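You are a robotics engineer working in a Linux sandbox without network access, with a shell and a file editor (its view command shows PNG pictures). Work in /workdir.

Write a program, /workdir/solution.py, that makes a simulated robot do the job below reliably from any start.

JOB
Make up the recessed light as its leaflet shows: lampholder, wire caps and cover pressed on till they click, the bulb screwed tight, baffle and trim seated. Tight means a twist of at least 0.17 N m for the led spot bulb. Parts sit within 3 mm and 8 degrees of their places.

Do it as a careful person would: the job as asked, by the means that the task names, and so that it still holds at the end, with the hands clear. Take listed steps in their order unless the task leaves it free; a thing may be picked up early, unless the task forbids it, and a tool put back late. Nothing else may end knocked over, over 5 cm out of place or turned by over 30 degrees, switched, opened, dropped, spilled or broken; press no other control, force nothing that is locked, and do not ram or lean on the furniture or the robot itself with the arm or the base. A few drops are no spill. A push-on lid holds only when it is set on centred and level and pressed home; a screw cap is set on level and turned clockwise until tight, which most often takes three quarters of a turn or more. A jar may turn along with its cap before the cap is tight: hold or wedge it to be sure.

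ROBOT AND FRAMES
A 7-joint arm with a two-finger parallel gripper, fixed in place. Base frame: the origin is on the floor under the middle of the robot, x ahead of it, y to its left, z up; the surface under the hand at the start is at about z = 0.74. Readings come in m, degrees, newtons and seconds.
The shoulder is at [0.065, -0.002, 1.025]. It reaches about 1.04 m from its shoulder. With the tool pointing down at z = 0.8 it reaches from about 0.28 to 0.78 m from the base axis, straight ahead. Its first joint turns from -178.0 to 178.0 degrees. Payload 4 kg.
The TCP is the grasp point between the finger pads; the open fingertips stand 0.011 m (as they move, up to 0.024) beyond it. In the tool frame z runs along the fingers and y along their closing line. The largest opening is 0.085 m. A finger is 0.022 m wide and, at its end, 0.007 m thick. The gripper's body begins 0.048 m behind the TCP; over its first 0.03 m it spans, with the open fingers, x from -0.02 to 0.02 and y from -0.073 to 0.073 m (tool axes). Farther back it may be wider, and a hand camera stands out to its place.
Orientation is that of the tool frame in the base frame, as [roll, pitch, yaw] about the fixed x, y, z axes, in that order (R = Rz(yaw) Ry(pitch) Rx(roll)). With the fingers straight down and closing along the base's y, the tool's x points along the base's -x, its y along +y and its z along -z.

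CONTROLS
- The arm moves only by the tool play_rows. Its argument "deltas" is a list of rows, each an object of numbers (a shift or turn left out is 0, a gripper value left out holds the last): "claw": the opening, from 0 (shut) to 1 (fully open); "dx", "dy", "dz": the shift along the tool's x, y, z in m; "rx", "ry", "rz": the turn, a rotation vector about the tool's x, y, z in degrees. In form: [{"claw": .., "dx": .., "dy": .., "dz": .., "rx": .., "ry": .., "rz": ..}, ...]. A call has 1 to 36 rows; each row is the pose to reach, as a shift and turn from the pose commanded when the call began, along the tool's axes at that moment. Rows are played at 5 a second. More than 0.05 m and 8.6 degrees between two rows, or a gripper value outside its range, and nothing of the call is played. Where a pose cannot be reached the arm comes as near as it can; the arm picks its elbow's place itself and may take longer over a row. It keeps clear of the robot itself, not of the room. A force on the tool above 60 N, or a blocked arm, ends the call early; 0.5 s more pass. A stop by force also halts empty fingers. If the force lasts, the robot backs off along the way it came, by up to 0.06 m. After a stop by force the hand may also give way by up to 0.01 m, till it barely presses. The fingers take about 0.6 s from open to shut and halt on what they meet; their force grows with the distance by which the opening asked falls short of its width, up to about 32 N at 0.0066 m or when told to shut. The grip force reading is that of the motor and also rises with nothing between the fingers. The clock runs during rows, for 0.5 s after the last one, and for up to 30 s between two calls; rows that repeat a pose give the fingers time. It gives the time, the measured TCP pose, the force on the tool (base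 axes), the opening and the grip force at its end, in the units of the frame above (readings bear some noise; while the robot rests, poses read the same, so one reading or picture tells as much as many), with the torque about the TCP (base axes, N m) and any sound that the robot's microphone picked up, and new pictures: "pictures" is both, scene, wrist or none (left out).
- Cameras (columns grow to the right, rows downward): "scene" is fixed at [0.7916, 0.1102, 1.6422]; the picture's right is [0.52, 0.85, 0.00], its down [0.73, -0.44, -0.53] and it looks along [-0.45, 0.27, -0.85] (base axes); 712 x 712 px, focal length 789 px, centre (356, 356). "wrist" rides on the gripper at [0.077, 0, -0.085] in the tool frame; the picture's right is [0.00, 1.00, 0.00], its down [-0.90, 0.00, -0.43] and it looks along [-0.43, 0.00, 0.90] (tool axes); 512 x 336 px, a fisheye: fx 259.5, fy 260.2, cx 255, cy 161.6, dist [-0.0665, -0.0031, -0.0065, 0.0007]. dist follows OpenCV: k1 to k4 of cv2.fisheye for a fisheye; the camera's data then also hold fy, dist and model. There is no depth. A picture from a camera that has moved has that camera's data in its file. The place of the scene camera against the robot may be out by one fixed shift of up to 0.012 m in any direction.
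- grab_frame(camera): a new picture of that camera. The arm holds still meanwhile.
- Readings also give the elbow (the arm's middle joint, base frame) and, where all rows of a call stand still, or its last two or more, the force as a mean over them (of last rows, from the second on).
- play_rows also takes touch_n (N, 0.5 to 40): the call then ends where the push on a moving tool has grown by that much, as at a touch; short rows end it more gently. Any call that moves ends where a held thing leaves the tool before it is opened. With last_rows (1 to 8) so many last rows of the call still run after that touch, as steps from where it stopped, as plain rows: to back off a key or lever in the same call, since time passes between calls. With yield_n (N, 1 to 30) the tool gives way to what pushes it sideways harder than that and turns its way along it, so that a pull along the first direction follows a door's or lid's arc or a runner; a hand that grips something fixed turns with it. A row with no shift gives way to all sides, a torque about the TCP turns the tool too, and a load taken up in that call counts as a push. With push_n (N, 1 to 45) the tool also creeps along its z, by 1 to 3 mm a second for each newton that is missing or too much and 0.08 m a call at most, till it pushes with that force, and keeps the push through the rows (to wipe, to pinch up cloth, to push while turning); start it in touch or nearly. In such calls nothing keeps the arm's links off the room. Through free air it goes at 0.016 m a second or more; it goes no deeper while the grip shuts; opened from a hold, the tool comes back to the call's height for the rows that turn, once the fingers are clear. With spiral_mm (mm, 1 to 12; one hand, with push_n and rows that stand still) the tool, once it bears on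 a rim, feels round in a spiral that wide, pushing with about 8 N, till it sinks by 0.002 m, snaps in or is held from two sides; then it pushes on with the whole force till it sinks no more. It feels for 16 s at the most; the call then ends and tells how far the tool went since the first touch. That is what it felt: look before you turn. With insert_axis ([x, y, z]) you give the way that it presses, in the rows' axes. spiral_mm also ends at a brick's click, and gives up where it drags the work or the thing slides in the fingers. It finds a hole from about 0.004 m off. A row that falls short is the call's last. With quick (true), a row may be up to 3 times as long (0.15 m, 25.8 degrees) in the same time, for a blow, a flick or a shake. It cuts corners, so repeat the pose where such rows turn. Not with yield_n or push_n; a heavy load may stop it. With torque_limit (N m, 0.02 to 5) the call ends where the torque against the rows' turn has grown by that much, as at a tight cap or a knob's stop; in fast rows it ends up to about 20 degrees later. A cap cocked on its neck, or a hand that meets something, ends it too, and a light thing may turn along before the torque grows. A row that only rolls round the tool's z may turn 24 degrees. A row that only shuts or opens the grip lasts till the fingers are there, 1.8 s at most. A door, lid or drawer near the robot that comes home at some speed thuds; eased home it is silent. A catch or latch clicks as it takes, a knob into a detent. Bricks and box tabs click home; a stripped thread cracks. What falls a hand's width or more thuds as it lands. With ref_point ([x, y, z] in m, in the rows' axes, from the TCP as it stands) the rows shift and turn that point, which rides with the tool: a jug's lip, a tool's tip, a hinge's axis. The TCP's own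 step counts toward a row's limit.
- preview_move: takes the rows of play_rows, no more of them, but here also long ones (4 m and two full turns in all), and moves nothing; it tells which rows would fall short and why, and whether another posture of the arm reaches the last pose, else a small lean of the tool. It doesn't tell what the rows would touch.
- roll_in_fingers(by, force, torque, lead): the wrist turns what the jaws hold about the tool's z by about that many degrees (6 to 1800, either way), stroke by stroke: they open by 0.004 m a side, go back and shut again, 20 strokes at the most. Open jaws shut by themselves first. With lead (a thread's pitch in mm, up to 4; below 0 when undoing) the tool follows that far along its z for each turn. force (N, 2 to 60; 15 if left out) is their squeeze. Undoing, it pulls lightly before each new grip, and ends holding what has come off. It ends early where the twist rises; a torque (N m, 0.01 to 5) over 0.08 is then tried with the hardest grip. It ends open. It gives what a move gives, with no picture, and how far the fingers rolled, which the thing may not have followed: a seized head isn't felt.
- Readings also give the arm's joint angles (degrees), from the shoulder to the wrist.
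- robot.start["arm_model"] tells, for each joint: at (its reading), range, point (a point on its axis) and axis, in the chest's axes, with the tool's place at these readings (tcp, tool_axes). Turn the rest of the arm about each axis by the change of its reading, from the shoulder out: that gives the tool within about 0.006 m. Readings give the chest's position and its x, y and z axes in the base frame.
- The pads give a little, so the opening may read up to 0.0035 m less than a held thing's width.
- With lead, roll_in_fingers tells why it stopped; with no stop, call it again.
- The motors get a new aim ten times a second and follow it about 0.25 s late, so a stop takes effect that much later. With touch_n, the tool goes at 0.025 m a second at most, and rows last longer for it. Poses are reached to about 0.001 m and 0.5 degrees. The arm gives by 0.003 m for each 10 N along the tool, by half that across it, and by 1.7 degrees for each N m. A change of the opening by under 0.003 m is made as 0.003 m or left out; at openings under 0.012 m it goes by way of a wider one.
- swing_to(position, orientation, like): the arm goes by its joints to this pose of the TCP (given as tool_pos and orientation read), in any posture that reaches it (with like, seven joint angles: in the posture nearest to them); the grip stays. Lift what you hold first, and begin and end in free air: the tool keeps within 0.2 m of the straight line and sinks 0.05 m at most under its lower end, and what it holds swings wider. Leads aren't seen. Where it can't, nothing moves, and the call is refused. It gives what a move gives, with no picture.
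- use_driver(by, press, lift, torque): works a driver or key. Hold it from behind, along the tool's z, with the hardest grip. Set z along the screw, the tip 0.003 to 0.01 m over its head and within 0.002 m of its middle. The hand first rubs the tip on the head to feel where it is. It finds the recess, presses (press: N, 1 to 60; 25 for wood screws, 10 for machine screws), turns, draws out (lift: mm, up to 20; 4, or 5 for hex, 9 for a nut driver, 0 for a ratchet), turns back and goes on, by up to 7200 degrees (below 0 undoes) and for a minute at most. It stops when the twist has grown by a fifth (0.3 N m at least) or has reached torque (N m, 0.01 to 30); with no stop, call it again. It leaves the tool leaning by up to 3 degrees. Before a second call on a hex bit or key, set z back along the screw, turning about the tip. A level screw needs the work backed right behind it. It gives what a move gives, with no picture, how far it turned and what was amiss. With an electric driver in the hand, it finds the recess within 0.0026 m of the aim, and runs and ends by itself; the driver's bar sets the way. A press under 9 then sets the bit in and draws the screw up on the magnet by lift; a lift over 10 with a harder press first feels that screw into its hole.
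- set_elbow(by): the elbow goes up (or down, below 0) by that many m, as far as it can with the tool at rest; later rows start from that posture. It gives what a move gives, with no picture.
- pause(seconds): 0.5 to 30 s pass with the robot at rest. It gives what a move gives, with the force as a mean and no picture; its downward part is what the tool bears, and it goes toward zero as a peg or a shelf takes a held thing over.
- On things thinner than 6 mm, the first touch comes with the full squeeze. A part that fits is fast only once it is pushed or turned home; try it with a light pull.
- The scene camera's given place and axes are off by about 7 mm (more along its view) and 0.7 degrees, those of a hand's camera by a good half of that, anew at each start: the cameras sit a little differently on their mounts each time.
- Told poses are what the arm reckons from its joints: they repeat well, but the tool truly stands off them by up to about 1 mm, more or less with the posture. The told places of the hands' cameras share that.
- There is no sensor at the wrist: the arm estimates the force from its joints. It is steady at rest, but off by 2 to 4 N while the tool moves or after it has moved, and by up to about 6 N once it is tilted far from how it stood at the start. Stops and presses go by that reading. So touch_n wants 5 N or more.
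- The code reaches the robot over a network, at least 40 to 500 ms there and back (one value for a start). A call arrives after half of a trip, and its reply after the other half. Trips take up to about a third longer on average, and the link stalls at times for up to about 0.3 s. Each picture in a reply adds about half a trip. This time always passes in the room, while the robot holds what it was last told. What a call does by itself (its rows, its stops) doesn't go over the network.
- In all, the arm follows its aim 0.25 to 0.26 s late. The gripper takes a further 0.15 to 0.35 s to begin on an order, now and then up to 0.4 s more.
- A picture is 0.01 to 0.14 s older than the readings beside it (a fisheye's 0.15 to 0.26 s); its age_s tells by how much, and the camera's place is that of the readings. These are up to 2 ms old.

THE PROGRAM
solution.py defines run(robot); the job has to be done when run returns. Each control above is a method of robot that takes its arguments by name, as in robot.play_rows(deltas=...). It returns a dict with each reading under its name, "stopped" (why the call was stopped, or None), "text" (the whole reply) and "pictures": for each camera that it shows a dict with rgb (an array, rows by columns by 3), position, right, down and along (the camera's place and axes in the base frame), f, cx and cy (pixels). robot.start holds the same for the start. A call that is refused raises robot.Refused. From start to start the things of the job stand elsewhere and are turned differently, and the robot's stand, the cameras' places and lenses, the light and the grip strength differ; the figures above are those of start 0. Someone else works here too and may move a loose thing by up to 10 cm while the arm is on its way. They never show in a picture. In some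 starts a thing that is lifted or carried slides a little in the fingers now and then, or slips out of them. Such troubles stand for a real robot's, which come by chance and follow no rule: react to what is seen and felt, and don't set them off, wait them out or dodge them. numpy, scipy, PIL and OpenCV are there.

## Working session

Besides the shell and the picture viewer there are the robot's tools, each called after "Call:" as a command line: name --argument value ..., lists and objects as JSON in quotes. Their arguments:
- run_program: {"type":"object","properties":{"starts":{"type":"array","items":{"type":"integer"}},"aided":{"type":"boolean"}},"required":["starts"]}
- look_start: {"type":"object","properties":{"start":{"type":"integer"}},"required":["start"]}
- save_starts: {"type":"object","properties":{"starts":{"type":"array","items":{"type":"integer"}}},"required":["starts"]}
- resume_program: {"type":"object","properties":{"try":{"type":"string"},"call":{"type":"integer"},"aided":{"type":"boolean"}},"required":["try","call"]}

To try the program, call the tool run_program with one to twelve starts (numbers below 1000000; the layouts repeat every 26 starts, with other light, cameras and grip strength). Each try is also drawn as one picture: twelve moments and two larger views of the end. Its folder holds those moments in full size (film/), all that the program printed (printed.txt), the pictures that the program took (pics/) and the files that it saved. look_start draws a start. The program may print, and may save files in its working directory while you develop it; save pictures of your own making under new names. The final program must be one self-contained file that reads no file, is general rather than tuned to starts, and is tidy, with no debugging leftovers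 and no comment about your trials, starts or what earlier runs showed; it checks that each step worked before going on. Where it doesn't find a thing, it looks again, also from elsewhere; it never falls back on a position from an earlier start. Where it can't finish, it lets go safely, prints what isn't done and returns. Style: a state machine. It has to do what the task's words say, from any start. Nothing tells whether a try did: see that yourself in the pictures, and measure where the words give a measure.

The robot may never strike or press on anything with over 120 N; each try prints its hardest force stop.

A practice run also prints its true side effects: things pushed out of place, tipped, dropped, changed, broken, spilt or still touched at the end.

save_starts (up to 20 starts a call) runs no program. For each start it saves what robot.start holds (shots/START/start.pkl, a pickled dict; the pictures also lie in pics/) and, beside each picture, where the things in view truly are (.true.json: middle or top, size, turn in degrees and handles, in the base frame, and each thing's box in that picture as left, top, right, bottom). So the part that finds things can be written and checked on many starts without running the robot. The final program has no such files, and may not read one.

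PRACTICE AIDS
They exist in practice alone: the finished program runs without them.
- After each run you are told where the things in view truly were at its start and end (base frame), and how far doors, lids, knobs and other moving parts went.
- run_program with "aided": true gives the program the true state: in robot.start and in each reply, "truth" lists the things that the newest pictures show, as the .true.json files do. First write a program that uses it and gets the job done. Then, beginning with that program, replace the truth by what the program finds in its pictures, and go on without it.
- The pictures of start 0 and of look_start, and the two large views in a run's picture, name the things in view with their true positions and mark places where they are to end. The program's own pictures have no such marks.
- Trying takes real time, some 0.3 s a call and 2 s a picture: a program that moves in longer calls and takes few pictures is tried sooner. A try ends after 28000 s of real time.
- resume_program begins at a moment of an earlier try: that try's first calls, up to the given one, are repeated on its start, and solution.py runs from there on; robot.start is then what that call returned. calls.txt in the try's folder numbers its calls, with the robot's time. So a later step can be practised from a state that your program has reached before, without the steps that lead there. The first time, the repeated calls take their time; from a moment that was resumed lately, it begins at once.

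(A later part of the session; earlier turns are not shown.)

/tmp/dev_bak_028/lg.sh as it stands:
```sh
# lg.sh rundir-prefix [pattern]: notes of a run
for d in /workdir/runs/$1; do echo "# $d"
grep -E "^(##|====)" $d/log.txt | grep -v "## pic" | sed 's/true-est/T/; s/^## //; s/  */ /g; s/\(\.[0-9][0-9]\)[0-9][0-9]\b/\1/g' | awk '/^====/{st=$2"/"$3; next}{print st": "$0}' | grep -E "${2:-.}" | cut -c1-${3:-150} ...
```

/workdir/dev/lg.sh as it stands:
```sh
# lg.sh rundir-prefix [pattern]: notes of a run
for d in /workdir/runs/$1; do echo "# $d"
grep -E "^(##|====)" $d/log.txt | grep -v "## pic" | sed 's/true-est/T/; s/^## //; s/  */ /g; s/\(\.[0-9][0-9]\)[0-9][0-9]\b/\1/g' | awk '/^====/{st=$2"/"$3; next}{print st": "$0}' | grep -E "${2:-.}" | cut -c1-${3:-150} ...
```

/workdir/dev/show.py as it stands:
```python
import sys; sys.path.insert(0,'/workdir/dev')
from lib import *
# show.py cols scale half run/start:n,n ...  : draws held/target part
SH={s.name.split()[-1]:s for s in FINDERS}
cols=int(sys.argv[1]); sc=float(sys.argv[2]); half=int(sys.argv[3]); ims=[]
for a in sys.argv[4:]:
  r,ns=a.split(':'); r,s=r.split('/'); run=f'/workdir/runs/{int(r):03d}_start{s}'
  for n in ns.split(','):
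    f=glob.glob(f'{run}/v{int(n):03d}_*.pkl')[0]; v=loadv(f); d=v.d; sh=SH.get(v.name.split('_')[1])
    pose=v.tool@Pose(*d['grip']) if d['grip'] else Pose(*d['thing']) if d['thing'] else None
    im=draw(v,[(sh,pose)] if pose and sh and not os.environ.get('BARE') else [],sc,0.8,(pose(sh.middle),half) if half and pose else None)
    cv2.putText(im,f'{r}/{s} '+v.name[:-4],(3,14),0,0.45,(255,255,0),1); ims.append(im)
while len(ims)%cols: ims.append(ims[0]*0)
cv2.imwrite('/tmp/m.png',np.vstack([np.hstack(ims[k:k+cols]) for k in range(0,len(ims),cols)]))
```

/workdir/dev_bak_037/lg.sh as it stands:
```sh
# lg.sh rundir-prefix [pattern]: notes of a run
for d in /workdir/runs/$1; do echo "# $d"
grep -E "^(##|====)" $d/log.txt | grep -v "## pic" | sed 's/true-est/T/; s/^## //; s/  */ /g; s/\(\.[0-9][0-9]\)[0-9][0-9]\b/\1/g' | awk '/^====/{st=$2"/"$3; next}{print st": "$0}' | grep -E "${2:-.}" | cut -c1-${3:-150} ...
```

Call:
run_program --starts '[140,141,142,143,144,145,146,147,148,149,150,153]' --aided true

```text
start 140: the program ran to its end; ended at 372 s after 194 calls; force stops 0; side effects: none; picture: runs/043_start140/film.png
truly, at the start (base frame, m): light baffle middle [0.265, 0.516, 0.758], turned -14.0 degrees; light trim ring middle [0.315, 0.726, 0.749], turned -134.0 degrees; porcelain lampholder middle [0.419, 0.331, 0.759], turned -101.0 degrees; led spot bulb middle [0.529, 0.288, 0.76], turned 84.0 degrees; push-on wire cap middle [0.563, 0.117, 0.747], turned -155.0 degrees; push-on wire cap middle [0.374, 0.415, 0.747], turned 75.0 degrees; push-on wire cap middle [0.578, 0.236, 0.747], turned 149.0 degrees; splice cover middle [0.629, 0.348, 0.745], turned 15.0 degrees
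truly, at the end (base frame, m): light baffle middle [0.265, 0.516, 0.758], turned -14.0 degrees; light trim ring middle [0.315, 0.726, 0.749], turned -134.0 degrees; porcelain lampholder middle [0.419, 0.331, 0.759], turned -101.0 degrees; led spot bulb middle [0.529, 0.288, 0.76], turned 84.0 degrees; push-on wire cap middle [0.563, 0.117, 0.747], turned -155.0 degrees; push-on wire cap middle [0.506, 0.395, 0.79], turned 66.0 degrees; push-on wire cap middle [0.578, 0.236, 0.747], turned 149.0 degrees; splice cover middle [0.629, 0.348, 0.745], turned 15.0 degrees; recessed light leaflet middle [0.64, 0.741, 0.873], turned -44.0 degrees
The light is made up.

start 141: the program ran to its end; ended at 294 s after 133 calls; force stops 0; side effects: none; picture: runs/043_start141/film.png
truly, at the start (base frame, m): light baffle middle [0.188, 0.464, 0.758], turned 10.0 degrees; light trim ring middle [0.291, 0.681, 0.749], turned -41.0 degrees; porcelain lampholder middle [0.621, 0.36, 0.759], turned 60.0 degrees; led spot bulb middle [0.423, 0.191, 0.76], turned 128.0 degrees; push-on wire cap middle [0.566, 0.498, 0.747], turned 40.0 degrees; push-on wire cap middle [0.423, 0.271, 0.747], turned -64.0 degrees; splice cover middle [0.734, 0.287, 0.745], turned -42.0 degrees
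truly, at the end (base frame, m): light baffle middle [0.188, 0.464, 0.758], turned 10.0 degrees; light trim ring middle [0.291, 0.681, 0.749], turned -41.0 degrees; porcelain lampholder middle [0.621, 0.36, 0.759], turned 60.0 degrees; led spot bulb middle [0.423, 0.191, 0.76], turned 128.0 degrees; push-on wire cap middle [0.47, 0.36, 0.79], turned 13.0 degrees; push-on wire cap middle [0.47, 0.611, 0.747], turned 111.0 degrees; push-on wire cap middle [0.423, 0.271, 0.747], turned -64.0 degrees; splice cover middle [0.734, 0.287, 0.745], turned -42.0 degrees; recessed light leaflet middle [0.576, 0.705, 0.873], turned -47.0 degrees
The light is made up.

start 142: the program ran to its end; ended at 339 s after 169 calls; force stops 0; side effects: none; picture: runs/043_start142/film.png
truly, at the start (base frame, m): light baffle middle [0.176, 0.56, 0.758], turned 68.0 degrees; light trim ring middle [0.309, 0.705, 0.749], turned 46.0 degrees; porcelain lampholder middle [0.526, 0.071, 0.759], turned -79.0 degrees; led spot bulb middle [0.371, 0.358, 0.76], turned 129.0 degrees; push-on wire cap middle [0.563, 0.444, 0.747], turned 109.0 degrees; push-on wire cap middle [0.396, 0.281, 0.747], turned 33.0 degrees; push-on wire cap middle [0.679, 0.18, 0.747], turned 78.0 degrees; splice cover middle [0.747, 0.39, 0.745], turned 9.0 degrees
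truly, at the end (base frame, m): light baffle middle [0.176, 0.56, 0.758], turned 68.0 degrees; light trim ring middle [0.309, 0.705, 0.749], turned 46.0 degrees; porcelain lampholder middle [0.526, 0.071, 0.759], turned -79.0 degrees; led spot bulb middle [0.371, 0.358, 0.76], turned 129.0 degrees; push-on wire cap middle [0.47, 0.36, 0.79], turned 152.0 degrees; push-on wire cap middle [0.396, 0.281, 0.747], turned 33.0 degrees; push-on wire cap middle [0.679, 0.18, 0.747], turned 78.0 degrees; splice cover middle [0.747, 0.39, 0.745], turned 9.0 degrees; recessed light leaflet middle [0.61, 0.684, 0.873], turned -43.0 degrees
The light is made up.

start 143: the program ran to its end; ended at 370 s after 176 calls; force stops 0; side effects: none; picture: runs/043_start143/film.png
truly, at the start (base frame, m): light baffle middle [0.072, 0.656, 0.758], turned -165.0 degrees; light trim ring middle [0.235, 0.804, 0.749], turned -162.0 degrees; porcelain lampholder middle [0.213, 0.589, 0.759], turned 153.0 degrees; led spot bulb middle [0.237, 0.469, 0.76], turned 14.0 degrees; push-on wire cap middle [0.43, 0.252, 0.747], turned -159.0 degrees; push-on wire cap middle [0.521, 0.47, 0.747], turned 29.0 degrees; push-on wire cap middle [0.331, 0.483, 0.747], turned 18.0 degrees; splice cover middle [0.458, 0.379, 0.745], turned -76.0 degrees
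truly, at the end (base frame, m): light baffle middle [0.072, 0.656, 0.758], turned -165.0 degrees; light trim ring middle [0.235, 0.804, 0.749], turned -162.0 degrees; porcelain lampholder middle [0.213, 0.589, 0.759], turned 153.0 degrees; led spot bulb middle [0.237, 0.469, 0.76], turned 14.0 degrees; push-on wire cap middle [0.43, 0.252, 0.747], turned -159.0 degrees; push-on wire cap middle [0.521, 0.47, 0.747], turned 29.0 degrees; push-on wire cap middle [0.4, 0.501, 0.79], turned -21.0 degrees; splice cover middle [0.458, 0.379, 0.745], turned -76.0 degrees; recessed light leaflet middle [0.646, 0.749, 0.873], turned -47.0 degrees
The light is made up.

start 144: the program ran to its end; ended at 384 s after 159 calls; force stops 0; side effects: none; picture: runs/043_start144/film.png
truly, at the start (base frame, m): light baffle middle [0.071, 0.52, 0.758], turned -9.0 degrees; light trim ring middle [0.202, 0.666, 0.749], turned -131.0 degrees; porcelain lampholder middle [0.186, 0.446, 0.759], turned 57.0 degrees; led spot bulb middle [0.256, 0.332, 0.76], turned -112.0 degrees; push-on wire cap middle [0.601, 0.386, 0.747], turned -4.0 degrees; push-on wire cap middle [0.468, 0.473, 0.747], turned -168.0 degrees; push-on wire cap middle [0.449, 0.124, 0.747], turned -5.0 degrees; splice cover middle [0.452, 0.33, 0.745], turned -100.0 degrees
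truly, at the end (base frame, m): light baffle middle [0.071, 0.52, 0.758], turned -9.0 degrees; light trim ring middle [0.202, 0.666, 0.749], turned -131.0 degrees; porcelain lampholder middle [0.186, 0.446, 0.759], turned 57.0 degrees; led spot bulb middle [0.256, 0.332, 0.76], turned -112.0 degrees; push-on wire cap middle [0.601, 0.386, 0.747], turned -4.0 degrees; push-on wire cap middle [0.364, 0.395, 0.79], turned 140.0 degrees; push-on wire cap middle [0.449, 0.124, 0.747], turned -5.0 degrees; splice cover middle [0.452, 0.33, 0.745], turned -100.0 degrees; recessed light leaflet middle [0.543, 0.655, 0.873], turned -40.0 degrees
The light is made up.

start 145: the program ran to its end; ended at 362 s after 163 calls; force stops 0; side effects: none; picture: runs/043_start145/film.png
truly, at the start (base frame, m): light baffle middle [0.422, 0.153, 0.758], turned 59.0 degrees; light trim ring middle [0.625, 0.143, 0.749], turned -14.0 degrees; porcelain lampholder middle [0.467, -0.288, 0.759], turned -174.0 degrees; led spot bulb middle [0.43, -0.114, 0.76], turned -101.0 degrees; push-on wire cap middle [0.67, -0.054, 0.747], turned 42.0 degrees; push-on wire cap middle [0.445, -0.48, 0.747], turned -103.0 degrees; push-on wire cap middle [0.587, -0.428, 0.747], turned -137.0 degrees; splice cover middle [0.57, -0.329, 0.745], turned 169.0 degrees; recessed light leaflet middle [0.867, -0.04, 0.873], turned -91.0 degrees
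truly, at the end (base frame, m): light baffle middle [0.422, 0.153, 0.758], turned 59.0 degrees; light trim ring middle [0.625, 0.143, 0.749], turned -14.0 degrees; porcelain lampholder middle [0.467, -0.288, 0.759], turned -174.0 degrees; led spot bulb middle [0.43, -0.114, 0.76], turned -101.0 degrees; push-on wire cap middle [0.537, -0.228, 0.79], turned -12.0 degrees; push-on wire cap middle [0.445, -0.48, 0.747], turned -103.0 degrees; push-on wire cap middle [0.587, -0.428, 0.747], turned -137.0 degrees; splice cover middle [0.57, -0.329, 0.745], turned 169.0 degrees; recessed light leaflet middle [0.867, -0.04, 0.873], turned -91.0 degrees
The light is made up.

start 146: the program ran to its end; ended at 377 s after 179 calls; force stops 0; side effects: none; picture: runs/043_start146/film.png
truly, at the start (base frame, m): light baffle middle [0.251, 0.439, 0.758], turned -95.0 degrees; light trim ring middle [0.348, 0.613, 0.749], turned -44.0 degrees; porcelain lampholder middle [0.341, 0.264, 0.759], turned -75.0 degrees; led spot bulb middle [0.494, 0.231, 0.76], turned -162.0 degrees; push-on wire cap middle [0.563, 0.074, 0.747], turned 53.0 degrees; push-on wire cap middle [0.485, 0.104, 0.747], turned 22.0 degrees; push-on wire cap middle [0.637, 0.434, 0.747], turned -157.0 degrees; splice cover middle [0.757, 0.241, 0.745], turned 159.0 degrees
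truly, at the end (base frame, m): light baffle middle [0.251, 0.439, 0.758], turned -95.0 degrees; light trim ring middle [0.348, 0.613, 0.749], turned -44.0 degrees; porcelain lampholder middle [0.341, 0.264, 0.759], turned -75.0 degrees; led spot bulb middle [0.494, 0.231, 0.76], turned -162.0 degrees; push-on wire cap middle [0.563, 0.074, 0.747], turned 53.0 degrees; push-on wire cap middle [0.485, 0.104, 0.747], turned 22.0 degrees; push-on wire cap middle [0.506, 0.325, 0.79], turned 64.0 degrees; splice cover middle [0.757, 0.241, 0.745], turned 159.0 degrees; recessed light leaflet middle [0.715, 0.579, 0.873], turned -47.0 degrees
The light is made up.

start 147: the program ran to its end; ended at 254 s after 111 calls; force stops 0; side effects: none; picture: runs/043_start147/film.png
truly, at the start (base frame, m): light baffle middle [0.14, 0.523, 0.758], turned -68.0 degrees; light trim ring middle [0.265, 0.661, 0.749], turned 142.0 degrees; porcelain lampholder middle [0.544, 0.464, 0.759], turned 39.0 degrees; led spot bulb middle [0.26, 0.35, 0.76], turned -126.0 degrees; push-on wire cap middle [0.342, 0.277, 0.747], turned -153.0 degrees; push-on wire cap middle [0.591, 0.357, 0.747], turned -109.0 degrees; push-on wire cap middle [0.366, 0.245, 0.747], turned -149.0 degrees; splice cover middle [0.614, 0.258, 0.745], turned -127.0 degrees
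truly, at the end (base frame, m): light baffle middle [0.14, 0.523, 0.758], turned -68.0 degrees; light trim ring middle [0.265, 0.661, 0.749], turned 142.0 degrees; porcelain lampholder middle [0.544, 0.464, 0.759], turned 39.0 degrees; led spot bulb middle [0.26, 0.35, 0.76], turned -126.0 degrees; push-on wire cap middle [0.342, 0.277, 0.747], turned -153.0 degrees; push-on wire cap middle [0.435, 0.325, 0.79], turned -31.0 degrees; push-on wire cap middle [0.366, 0.245, 0.747], turned -149.0 degrees; splice cover middle [0.614, 0.258, 0.745], turned -127.0 degrees; recessed light leaflet middle [0.623, 0.605, 0.873], turned -42.0 degrees
The light is made up.

start 148: the program ran to its end; ended at 249 s after 114 calls; force stops 0; side effects: none; picture: runs/043_start148/film.png
truly, at the start (base frame, m): light baffle middle [0.154, 0.557, 0.758], turned -46.0 degrees; light trim ring middle [0.27, 0.773, 0.749], turned 41.0 degrees; porcelain lampholder middle [0.589, 0.356, 0.759], turned 177.0 degrees; led spot bulb middle [0.507, 0.123, 0.76], turned -15.0 degrees; push-on wire cap middle [0.32, 0.369, 0.747], turned 49.0 degrees; push-on wire cap middle [0.69, 0.316, 0.747], turned 98.0 degrees; push-on wire cap middle [0.582, 0.211, 0.747], turned -127.0 degrees; splice cover middle [0.501, 0.285, 0.745], turned -30.0 degrees
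truly, at the end (base frame, m): light baffle middle [0.154, 0.557, 0.758], turned -46.0 degrees; light trim ring middle [0.27, 0.773, 0.749], turned 41.0 degrees; porcelain lampholder middle [0.589, 0.356, 0.759], turned 177.0 degrees; led spot bulb middle [0.507, 0.123, 0.76], turned -15.0 degrees; push-on wire cap middle [0.435, 0.395, 0.79], turned 64.0 degrees; push-on wire cap middle [0.69, 0.316, 0.747], turned 98.0 degrees; push-on wire cap middle [0.582, 0.211, 0.747], turned -127.0 degrees; splice cover middle [0.501, 0.285, 0.745], turned -30.0 degrees; recessed light leaflet middle [0.573, 0.638, 0.873], turned -44.0 degrees
The light is made up.

start 149: the program ran to its end; ended at 305 s after 147 calls; force stops 0; side effects: none; picture: runs/043_start149/film.png
truly, at the start (base frame, m): light baffle middle [0.304, 0.304, 0.758], turned -56.0 degrees; light trim ring middle [0.388, 0.469, 0.749], turned -51.0 degrees; porcelain lampholder middle [0.536, 0.415, 0.759], turned 124.0 degrees; led spot bulb middle [0.692, 0.28, 0.76], turned 32.0 degrees; push-on wire cap middle [0.78, 0.165, 0.747], turned 18.0 degrees; push-on wire cap middle [0.577, 0.088, 0.747], turned 7.0 degrees; push-on wire cap middle [0.546, 0.046, 0.747], turned -11.0 degrees; splice cover middle [0.466, 0.134, 0.745], turned -109.0 degrees
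truly, at the end (base frame, m): light baffle middle [0.304, 0.304, 0.758], turned -56.0 degrees; light trim ring middle [0.388, 0.469, 0.749], turned -51.0 degrees; porcelain lampholder middle [0.536, 0.415, 0.759], turned 124.0 degrees; led spot bulb middle [0.692, 0.28, 0.76], turned 32.0 degrees; push-on wire cap middle [0.78, 0.165, 0.747], turned 18.0 degrees; push-on wire cap middle [0.569, 0.195, 0.747], turned 56.0 degrees; push-on wire cap middle [0.541, 0.218, 0.79], turned -27.0 degrees; splice cover middle [0.466, 0.134, 0.745], turned -109.0 degrees; recessed light leaflet middle [0.731, 0.483, 0.873], turned -37.0 degrees
The light is made up.

start 150: the program ran to its end; ended at 310 s after 135 calls; force stops 0; side effects: none; picture: runs/043_start150/film.png
truly, at the start (base frame, m): light baffle middle [0.005, 0.617, 0.758], turned -53.0 degrees; light trim ring middle [0.154, 0.73, 0.749], turned 125.0 degrees; porcelain lampholder middle [0.448, 0.43, 0.759], turned -119.0 degrees; led spot bulb middle [0.488, 0.283, 0.76], turned -14.0 degrees; push-on wire cap middle [0.465, 0.197, 0.747], turned -179.0 degrees; push-on wire cap middle [0.138, 0.481, 0.747], turned -1.0 degrees; push-on wire cap middle [0.163, 0.444, 0.747], turned 174.0 degrees; splice cover middle [0.311, 0.328, 0.745], turned -91.0 degrees
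truly, at the end (base frame, m): light baffle middle [0.005, 0.617, 0.758], turned -53.0 degrees; light trim ring middle [0.154, 0.73, 0.749], turned 125.0 degrees; porcelain lampholder middle [0.448, 0.43, 0.759], turned -119.0 degrees; led spot bulb middle [0.488, 0.283, 0.76], turned -14.0 degrees; push-on wire cap middle [0.465, 0.197, 0.747], turned -179.0 degrees; push-on wire cap middle [0.138, 0.481, 0.747], turned -1.0 degrees; push-on wire cap middle [0.329, 0.431, 0.79], turned -14.0 degrees; splice cover middle [0.311, 0.328, 0.745], turned -91.0 degrees; recessed light leaflet middle [0.501, 0.715, 0.873], turned -48.0 degrees
The light is made up.

start 153: the program ran to its end; ended at 1137 s after 493 calls; force stops 0; side effects: none; picture: runs/043_start153/film.png
truly, at the start (base frame, m): light baffle middle [0.394, 0.471, 0.758], turned 178.0 degrees; light trim ring middle [0.557, 0.435, 0.749], turned 87.0 degrees; porcelain lampholder middle [0.618, 0.121, 0.759], turned 24.0 degrees; led spot bulb middle [0.59, -0.12, 0.76], turned -160.0 degrees; push-on wire cap middle [0.616, 0.184, 0.747], turned -145.0 degrees; push-on wire cap middle [0.45, -0.075, 0.747], turned 102.0 degrees; push-on wire cap middle [0.402, 0.028, 0.747], turned 107.0 degrees; splice cover middle [0.573, -0.022, 0.745], turned -84.0 degrees
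truly, at the end (base frame, m): light baffle middle [0.394, 0.471, 0.758], turned 178.0 degrees; light trim ring middle [0.557, 0.435, 0.749], turned 87.0 degrees; porcelain lampholder middle [0.618, 0.121, 0.759], turned 24.0 degrees; led spot bulb middle [0.59, -0.12, 0.76], turned -160.0 degrees; push-on wire cap middle [0.64, 0.195, 0.747], turned 124.0 degrees; push-on wire cap middle [0.45, -0.075, 0.747], turned 102.0 degrees; push-on wire cap middle [0.402, 0.028, 0.747], turned 107.0 degrees; splice cover middle [0.573, -0.022, 0.745], turned -84.0 degrees; recessed light leaflet middle [0.773, 0.18, 0.873], turned -93.0 degrees
Not done: wire cap - the wire cap was taken up too often
```

```bash
cd /workdir; sh dev/lg.sh "043*" "!!" 130 | grep -v "examined 0.[6-9]\|examined 1.0" | head -70; sh dev/lg.sh "043_start153" . 210 | sed -n 1,50p
```

```text
# /workdir/runs/043_start140
cap/pick: !! FAULT the fingers did not take the wire cap
cap/locate: !! not where it was 1.00 [0.37 0.415 0.747 ] T [-71.6 -68. 0. ] tilt 90/90.0 dyaw -102
cap/carry: !! FAULT test drop at [ 0.103 -0.081 0.084]
# /workdir/runs/043_start141
cap/carry: !! FAULT test drop at [ 0.172 -0.025 0.083]
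# /workdir/runs/043_start142
cap/pick: !! moved? 0.00
cap/locate: !! not where it was 0.96 [0.59 0.30 0.747 ] T [-73.5 2.3 0. ] tilt 90/90.0 dyaw -161
cap/carry: !! FAULT test drop at [ 0.136 -0.03 0.084]
# /workdir/runs/043_start143
cap/pick: !! FAULT the fingers met something beside the wire cap
cap/pick: !! moved? 0.00
cap/locate: !! not where it was 1.00 [0.32 0.40 0.74] T [ 20.6 -92.1 -0.5] tilt 0/0.0 dyaw -71
cap/carry: !! FAULT test drop at [ 0.194 -0.083 0.041]
# /workdir/runs/043_start144
cap/carry: !! FAULT test drop at [ 0.169 -0.018 0.083]
# /workdir/runs/043_start145
cap/carry: !! FAULT test drop at [0.156 0.116 0.04 ]
cap/carry: !! FAULT the wire cap slipped out of the fingers
# /workdir/runs/043_start146
cap/carry: !! FAULT test drop at [ 0.17 -0.018 0.083]
# /workdir/runs/043_start147
cap/carry: !! FAULT test drop at [ 0.168 -0.031 0.084]
# /workdir/runs/043_start148
cap/carry: !! FAULT test drop at [ 0.152 -0.027 0.084]
# /workdir/runs/043_start149
cap/pick: !! moved? 0.00
cap/locate: !! not where it was 0.94 [0.57 0.08 0.747 ] T [-31.5 -42.2 0. ] tilt 90/90.0 dyaw -17
cap/carry: !! FAULT test drop at [ 0.149 -0.022 0.084]
cap/measure: !! not where it was 0.35 [0.46 0.13 0.753 ] T [101.7 58.2 -6. ] tilt 90/97.2 dyaw -19
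# /workdir/runs/043_start150
cap/carry: !! FAULT test drop at [ 0.168 -0.02 0.084]
# /workdir/runs/043_start153
cap/pick: !! FAULT the wire cap was taken up too often
cap/pick: !! FAULT the wire cap was taken up too often
cap/pick: !! FAULT the wire cap was taken up too often
cap/pick: !! FAULT the wire cap was taken up too often
cap/pick: !! FAULT the wire cap was taken up too often
cap/pick: !! FAULT the wire cap was taken up too often
cap/pick: !! FAULT the wire cap was taken up too often
cap/pick: !! FAULT the wire cap was taken up too often
cap/pick: !! FAULT the wire cap was taken up too often
# /workdir/runs/043_start153
cap/calibrate: housing [0.52 0.24 0.74 ] -90.16 0.88 [-0.12 0.07 -0.41 0.00 0.00 -0.00]
cap/measure: located [0.60 0.17 0.747 ] 1.00 T [-1.1 -0.3 0. ] tilt 90/90.0 dyaw -180
cap/measure: measured 1.00 1.00 sense [-0.082, -0.076] T [-0.9 -0.1 0. ] tilt 90/90.0 dyaw 180
cap/measure: measured 1.00 0.99 sense [-0.082, -0.074, -0.168] T [-0.8 -0.1 0. ] tilt 90/90.0 dyaw 180
cap/plan: move False 72.18 31.62 tool [0.61 0.18 0.76] [ 0. 0. -1.] w 0.01 0.00 0.00 to [0.64 0.20 0.747 ] [-0.81 -0.57 -0. ]
cap/pick: pre q 1.00 [-0.16 0.15 0. ] T [-0.7 -0.2 0. ] tilt 90/90.0 dyaw -1
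cap/pick: grip q 0.00 moved [0. 0. 0.] 0.00 T [-1.9 0.4 0. ] tilt 90/90.3 dyaw -91
cap/carry: way 3 0.03
cap/carry: grip q 0.97 moved [-0. 0.11 -0.83] 0.00 T [-1. 0.2 0.3] tilt 90/89.9 dyaw -144
cap/set_down: landed -0.08
cap/locate: route [0, 3, 1]
cap/measure: located [0.63 0.19 0.747 ] 1.00 T [-0.7 -0.2 0. ] tilt 90/90.0 dyaw 90
cap/measure: measured 0.98 1.00 sense [-0.023, -0.037] T [-0.2 -0.2 0. ] tilt 90/90.0 dyaw 91
cap/measure: measured 1.00 1.00 sense [-0.023, -0.038, -0.037] T [-0.4 -0.4 0. ] tilt 90/90.0 dyaw 90
cap/plan: move False 45.98 10.92 tool [0.63 0.19 0.76] [ 0. 0. -1.] w 0.01 0.00 0.00 to [0.64 0.20 0.747 ] [-0.824 -0.56 0. ]
cap/pick: pre q 1.00 [-0.06 -0.24 0. ] T [-0.3 -0.1 0. ] tilt 90/90.0 dyaw -89
cap/pick: grip q 0.89 moved [-0. 0.34 -0.89] 0.00 T [-0.4 -0.3 -0. ] tilt 90/89.9 dyaw -88
cap/carry: way 2 0.01
cap/carry: grip q 1.00 moved [-0. 0.17 -0.06] 0.00 T [-0.9 -0.2 0.2] tilt 90/89.9 dyaw -88
cap/set_down: landed -0.21
cap/measure: located [0.63 0.19 0.747 ] 1.00 T [-1.3 -0.8 0. ] tilt 90/90.0 dyaw 90
cap/measure: measured 1.00 1.00 sense [-0.01, -0.114] T [-1.3 -0.5 0. ] tilt 90/90.0 dyaw 90
cap/measure: measured 0.99 1.00 sense [-0.01, -0.112, -0.036] T [-1.2 -0.7 0. ] tilt 90/90.0 dyaw 90
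cap/plan: move False 45.80 10.92 tool [0.64 0.19 0.76] [ 0. 0. -1.] w 0.01 0.00 0.00 to [0.64 0.20 0.747 ] [-0.81 -0.57 -0. ]
cap/pick: pre q 1.00 [-0.03 0.02 0. ] T [-1.2 -0.7 0. ] tilt 90/90.0 dyaw -91
cap/pick: grip q 0.94 moved [ 0. 0.11 -0.784 ] 0.00 T [-1.2 -0.6 0. ] tilt 90/90.1 dyaw -88
cap/carry: way 2 0.01
cap/carry: grip q 1.00 moved [ 0. -0.01 0.03] 0.00 T [-1.5 0.2 -0.2] tilt 90/89.6 dyaw -92
cap/set_down: landed -0.06
cap/measure: located [0.633 0.19 0.747 ] 1.00 T [-0.8 -0.8 0. ] tilt 90/90.0 dyaw 90
cap/measure: measured 1.00 1.00 sense [-0.023, -0.026] T [-0.8 -0.7 0. ] tilt 90/90.0 dyaw 90
cap/measure: measured 1.00 1.00 sense [-0.021, -0.026, -0.025] T [-0.7 -0.9 0. ] tilt 90/90.0 dyaw 90
cap/plan: move False 45.79 10.92 tool [0.64 0.196 0.76] [ 0. 0. -1.] w 0.01 0.00 0.00 to [0.64 0.20 0.747 ] [-0.82 -0.57 0. ]
cap/pick: pre q 1.00 [-0.51 -0.02 0. ] T [-0.1 -0.9 0. ] tilt 90/90.0 dyaw -90
cap/pick: grip q 0.92 moved [ 0. 0.39 -1.08] 0.00 T [-0.6 -0.3 -0. ] tilt 90/89.9 dyaw -91
cap/carry: way 2 0.01
cap/carry: grip q 1.00 moved [ 0. -0.06 0.06] 0.00 T [-0.6 -0.3 -0. ] tilt 90/89.9 dyaw -92
cap/set_down: landed 0.12
cap/measure: located [0.63 0.18 0.747 ] 1.00 T [-0.6 -0.2 0. ] tilt 90/90.0 dyaw 89
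cap/measure: measured 0.98 1.00 sense [-0.01, -0.074] T [-0.4 -0.1 0. ] tilt 90/90.0 dyaw 90
cap/measure: measured 0.99 0.99 sense [-0.009, -0.074, -0.088] T [-0.5 -0.2 0. ] tilt 90/90.0 dyaw 90
cap/plan: move False 45.75 10.93 tool [0.64 0.19 0.76] [ 0. 0. -1.] w 0.01 0.00 0.00 to [0.64 0.20 0.747 ] [-0.82 -0.56 -0. ]
cap/pick: pre q 1.00 [0.01 0.05 0. ] T [-0.5 -0.3 0. ] tilt 90/90.0 dyaw -90
cap/pick: grip q 0.92 moved [ 0. -0.10 -1.90] 0.00 T [-0.5 -0.6 -0. ] tilt 90/89.9 dyaw -90
cap/carry: way 2 0.01
cap/carry: grip q 1.00 moved [ 0. 0.17 -0.44] 0.00 T [-0.6 -0.7 0.8] tilt 90/89.9 dyaw -90
cap/set_down: landed -0.49
cap/measure: located [0.63 0.19 0.747 ] 1.00 T [-1.1 -0.6 0. ] tilt 90/90.0 dyaw 89
cap/measure: measured 1.00 1.00 sense [-0.09, -0.04] T [-1. -0.4 0. ] tilt 90/90.0 dyaw 90
```

```bash
cd /workdir; cat dev/ev10.py dev/mc.py dev/ev3.py; ls runs/043_start153/*.pkl | xargs -n1 basename | sed -n 8,22p | tr '\n' ' '; BARE=1 python3 dev/show.py 2 1.3 0 43/153:14,15
```

```text
import sys; sys.path.insert(0,'/workdir/dev')
from lib import *
SH={s.name:s for s in list(FINDERS)+[HOUSING,LEAFLET]}
def world(run,n=None):
    fs=sorted(glob.glob(f'/workdir/runs/{run}/v*.pkl')); f=fs[-1] if n is None else [x for x in fs if f'/v{n:03d}' in x][0]
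    d=pickle.load(open(f,'rb')); H=Pose(*d['H'])
    L=[Pose(p,R) for n_,p,R,fx in d['things'] if n_=='leaflet'][0]
    B=Bench(H,L)
    d0=[pickle.load(open(x,'rb')) for x in fs if 'locate' in x][0]
    B.table_marks+=[Pose(p,R)(SH[n_].middle) for n_,p,R,fx in d0['things'] if n_!='leaflet']
    for n_,p,R,fx in d['things']:
        if SH[n_] in FINDERS:
            t=Thing(SH[n_],Pose(p,R)); t.fixed=fx; B.things.append(t)
    tp=Pose(*d['thing']); th=min([t for t in B.things if t.shape in FINDERS],key=lambda t:np.linalg.norm(t.pose.p-tp.p))
    st=int(run.split('start')[1])
    a=Arm(FakeRobot(st if os.path.exists(f'/workdir/shots/{st}') else st%26)); a.solids=B.solids()
    return d,H,B,th,a,Planner(a,B)
HOMES={HOLDER:level([0,0,0.022]),BULB:level([0,0,0.049]),CAP:level([BOX_AT,0,0.0405]),COVER:level([BOX_AT,0,0.0535],90),BAFFLE:level([0,0,0.0675]),TRIM:level([0,0,0.097])}
if __name__=='__main__':
  for run in sys.argv[1:]:
    d,H,B,th,a,pl=world(run)
    Hi=H.inverse()
    print(run,th.shape.name,'at',Hi(th.middle),'axis',Hi.R@th.pose.axis,'r %.2f'%np.hypot(*(th.middle-a.kin.foot)[:2]),'foot',Hi(a.kin.foot)[:2])
    for t in B.things[1:]:
        if np.linalg.norm(t.middle-th.middle)<0.15 and t is not th: print('   ',t.shape.name,Hi(t.middle),t.fixed)
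    g=pl.grasps(th.shape,th.pose,B.solids(th)); print('  grasps',len(g),[round(x.cost) for x in g[:8]])
    g0=pl.grasps(th.shape,th.pose,[]); print('  free grasps',len(g0))
    print('  spots',len(B.free_spots(th,a.kin.foot)))
    if g:
        for up in ('upright','handy'): print('  aside',up,len(pl.ways_aside(th,g[:8],up)))
    m=pl.plan(th,th.pose,H@HOMES[th.shape]); print('  plan',m and m.cost)
# Monte Carlo: can a part that lies near the housing be taken?
import sys; sys.path.insert(0,'/workdir/dev')
from lib import *
from multiprocessing import Pool
cv2.setNumThreads(1)
W=pickle.load(open('/workdir/dev/W.pkl','rb'))
SH={s.name:s for s in list(FINDERS)+[HOUSING,LEAFLET]}
ORDER=[HOLDER,BULB,CAP,COVER,BAFFLE,TRIM]
HOMES={HOLDER:level([0,0,0.022]),BULB:level([0,0,0.039])}
def one(arg):
    name,k=arg; sh=SH[name]; rng=np.random.default_rng(k); i,things,marks=W[k%len(W)]
    P={n:Pose(p,R) for n,p,R in things}; H=P['housing']
    B=Bench(H,P['leaflet']); B.table_marks+=marks
    B.things+=[Thing(SH[n],Pose(p,R)) for n,p,R in things if SH[n] in FINDERS and (SH[n] is STAND or ORDER.index(SH[n])>ORDER.index(sh))]
    for s in HOMES:
        if ORDER.index(s)<ORDER.index(sh): t=Thing(s,H@HOMES[s]); t.fixed=True; B.things.append(t)
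    a=Arm(FakeRobot(i)); pl=Planner(a,B); S=B.solids(); a.solids=S
    while True:
        spot=H([rng.uniform(-0.16,0.25),rng.uniform(-0.15,0.15),0]); yaw=rng.uniform(0,360); u=rng.random()
        if sh is COVER: pose=level(spot,yaw)
        elif u<0.75: pose=lying(sh,spot,yaw,BULB_RISE*(sh is BULB))
        elif u<0.88 and sh is not BULB: pose=level(spot,yaw)
        else: pose=reversed_ends(sh,level(spot,yaw))
        g=clearance(pose(sh.hull),[level([0,0,0])],[S[0]])[0]; g2=clearance(pose(sh.hull),[level([0,0,0])],S[1:])[0]
        if 0<g<0.012 and g2>0: break
    th=Thing(sh,pose); B.things.append(th); S=B.solids(th)
    g=pl.grasps(sh,pose,S); c=g[0].cost if g else np.inf; c2=np.nan
    if c>TIGHT:
        m=pl.rescue(th); c2=m.grasp.cost if m else np.inf
    Hi=H.inverse()
    return c,c2,'%s k%d at %s axis %s r%.2f leaf %.3f: %.0f %.0f'%(name,k,Hi(th.middle).round(3),(Hi.R@pose.axis).round(2),np.hypot(*(th.middle-a.kin.foot)[:2]),Hi(B.leaflet.p)[1],c,c2)
if __name__=='__main__':
  n=int(sys.argv[1])
  for name in sys.argv[2:]:
    R=Pool(2).map(one,[(name,k) for k in range(n)])
    print(name,'plain',sum(r[0]<=TIGHT for r in R),'some',sum(np.isfinite(r[0]) or np.isfinite(r[1]) for r in R),'of',n)
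    for r in R:
        if not(np.isfinite(r[0]) or np.isfinite(r[1])): print('  ',r[2])
import sys; sys.path.insert(0,'/workdir/dev')
from lib import *
from multiprocessing import Pool
cv2.setNumThreads(1)
W=pickle.load(open('/workdir/dev/W.pkl','rb'))
SH={s.name:s for s in list(FINDERS)+[HOUSING,LEAFLET]}
def one(w):
    i,things,marks=w
    P={n:Pose(p,R) for n,p,R in things}; H=P['housing']
    B=Bench(H,P['leaflet']); B.table_marks+=marks
    B.things+=[Thing(SH[n],Pose(p,R)) for n,p,R in things if SH[n] in FINDERS]
    if os.environ.get('INV'):
        c=B.loose(COVER)[0]; c.pose=reversed_ends(COVER,H@level([0.21,0,0],i*40))
    a=Arm(FakeRobot(i)); pl=Planner(a,B)
    steps=[(HOLDER,H@level([0,0,0.022])),(BULB,H@level([0,0,0.049]))]+[(CAP,H@level([BOX_AT,k*WIRE_PITCH,0.0405])) for k in (0,-1,1)]+[(COVER,H@level([BOX_AT,0,0.0535],90)),(BAFFLE,H@level([0,0,0.0675])),(TRIM,H@level([0,0,0.097]))]
    if os.environ.get('INV'): steps=steps[5:6]; B.things=[t for t in B.things if t.shape not in (CAP,HOLDER,BULB)]
    s=f'{i:2d}'; t0=time.process_time()
    for sh,home in steps:
        s+=f' | {sh.name[-4:]}'
        for n in range(4):
            a.solids=B.solids()
            opts=[(t,pl.plan(t,t.pose,home,2-min(n,2))) for t in B.loose(sh)]
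            opts=[o for o in opts if o[1]]
            if not opts:
                t=B.loose(sh)[0]; s+=f' NONE(r{np.hypot(*(t.middle-a.kin.foot)[:2]):.2f}) {pl.slide(t) if sh is COVER else ""}'; t.pose=home; t.fixed=True; break
            t,m=min(opts,key=lambda o:o[1].cost)
            s+=f' {m.cost:.0f}'+('' if m.grasp.play>0.007 else f'p{m.grasp.play*1000:.0f}')
            t.pose=settled(sh,m.place)
            if m.final: t.fixed=True; break
    return s+f' t{time.process_time()-t0:.0f}'
if __name__=='__main__':
    sel=[int(x) for x in sys.argv[1:]]
    for s in Pool(2).imap(one,[w for w in W if not sel or w[0] in sel]): print(s,flush=True)
v008_cap_locate.pkl v009_cap_measure.pkl v010_cap_measure.pkl v011_cap_pick.pkl v012_cap_pick.pkl v013_cap_carry.pkl v014_cap_locate.pkl v015_cap_measure.pkl v016_cap_measure.pkl v017_cap_pick.pkl v018_cap_pick.pkl v019_cap_carry.pkl v020_cap_locate.pkl v021_cap_measure.pkl v022_cap_measure.pkl 
```

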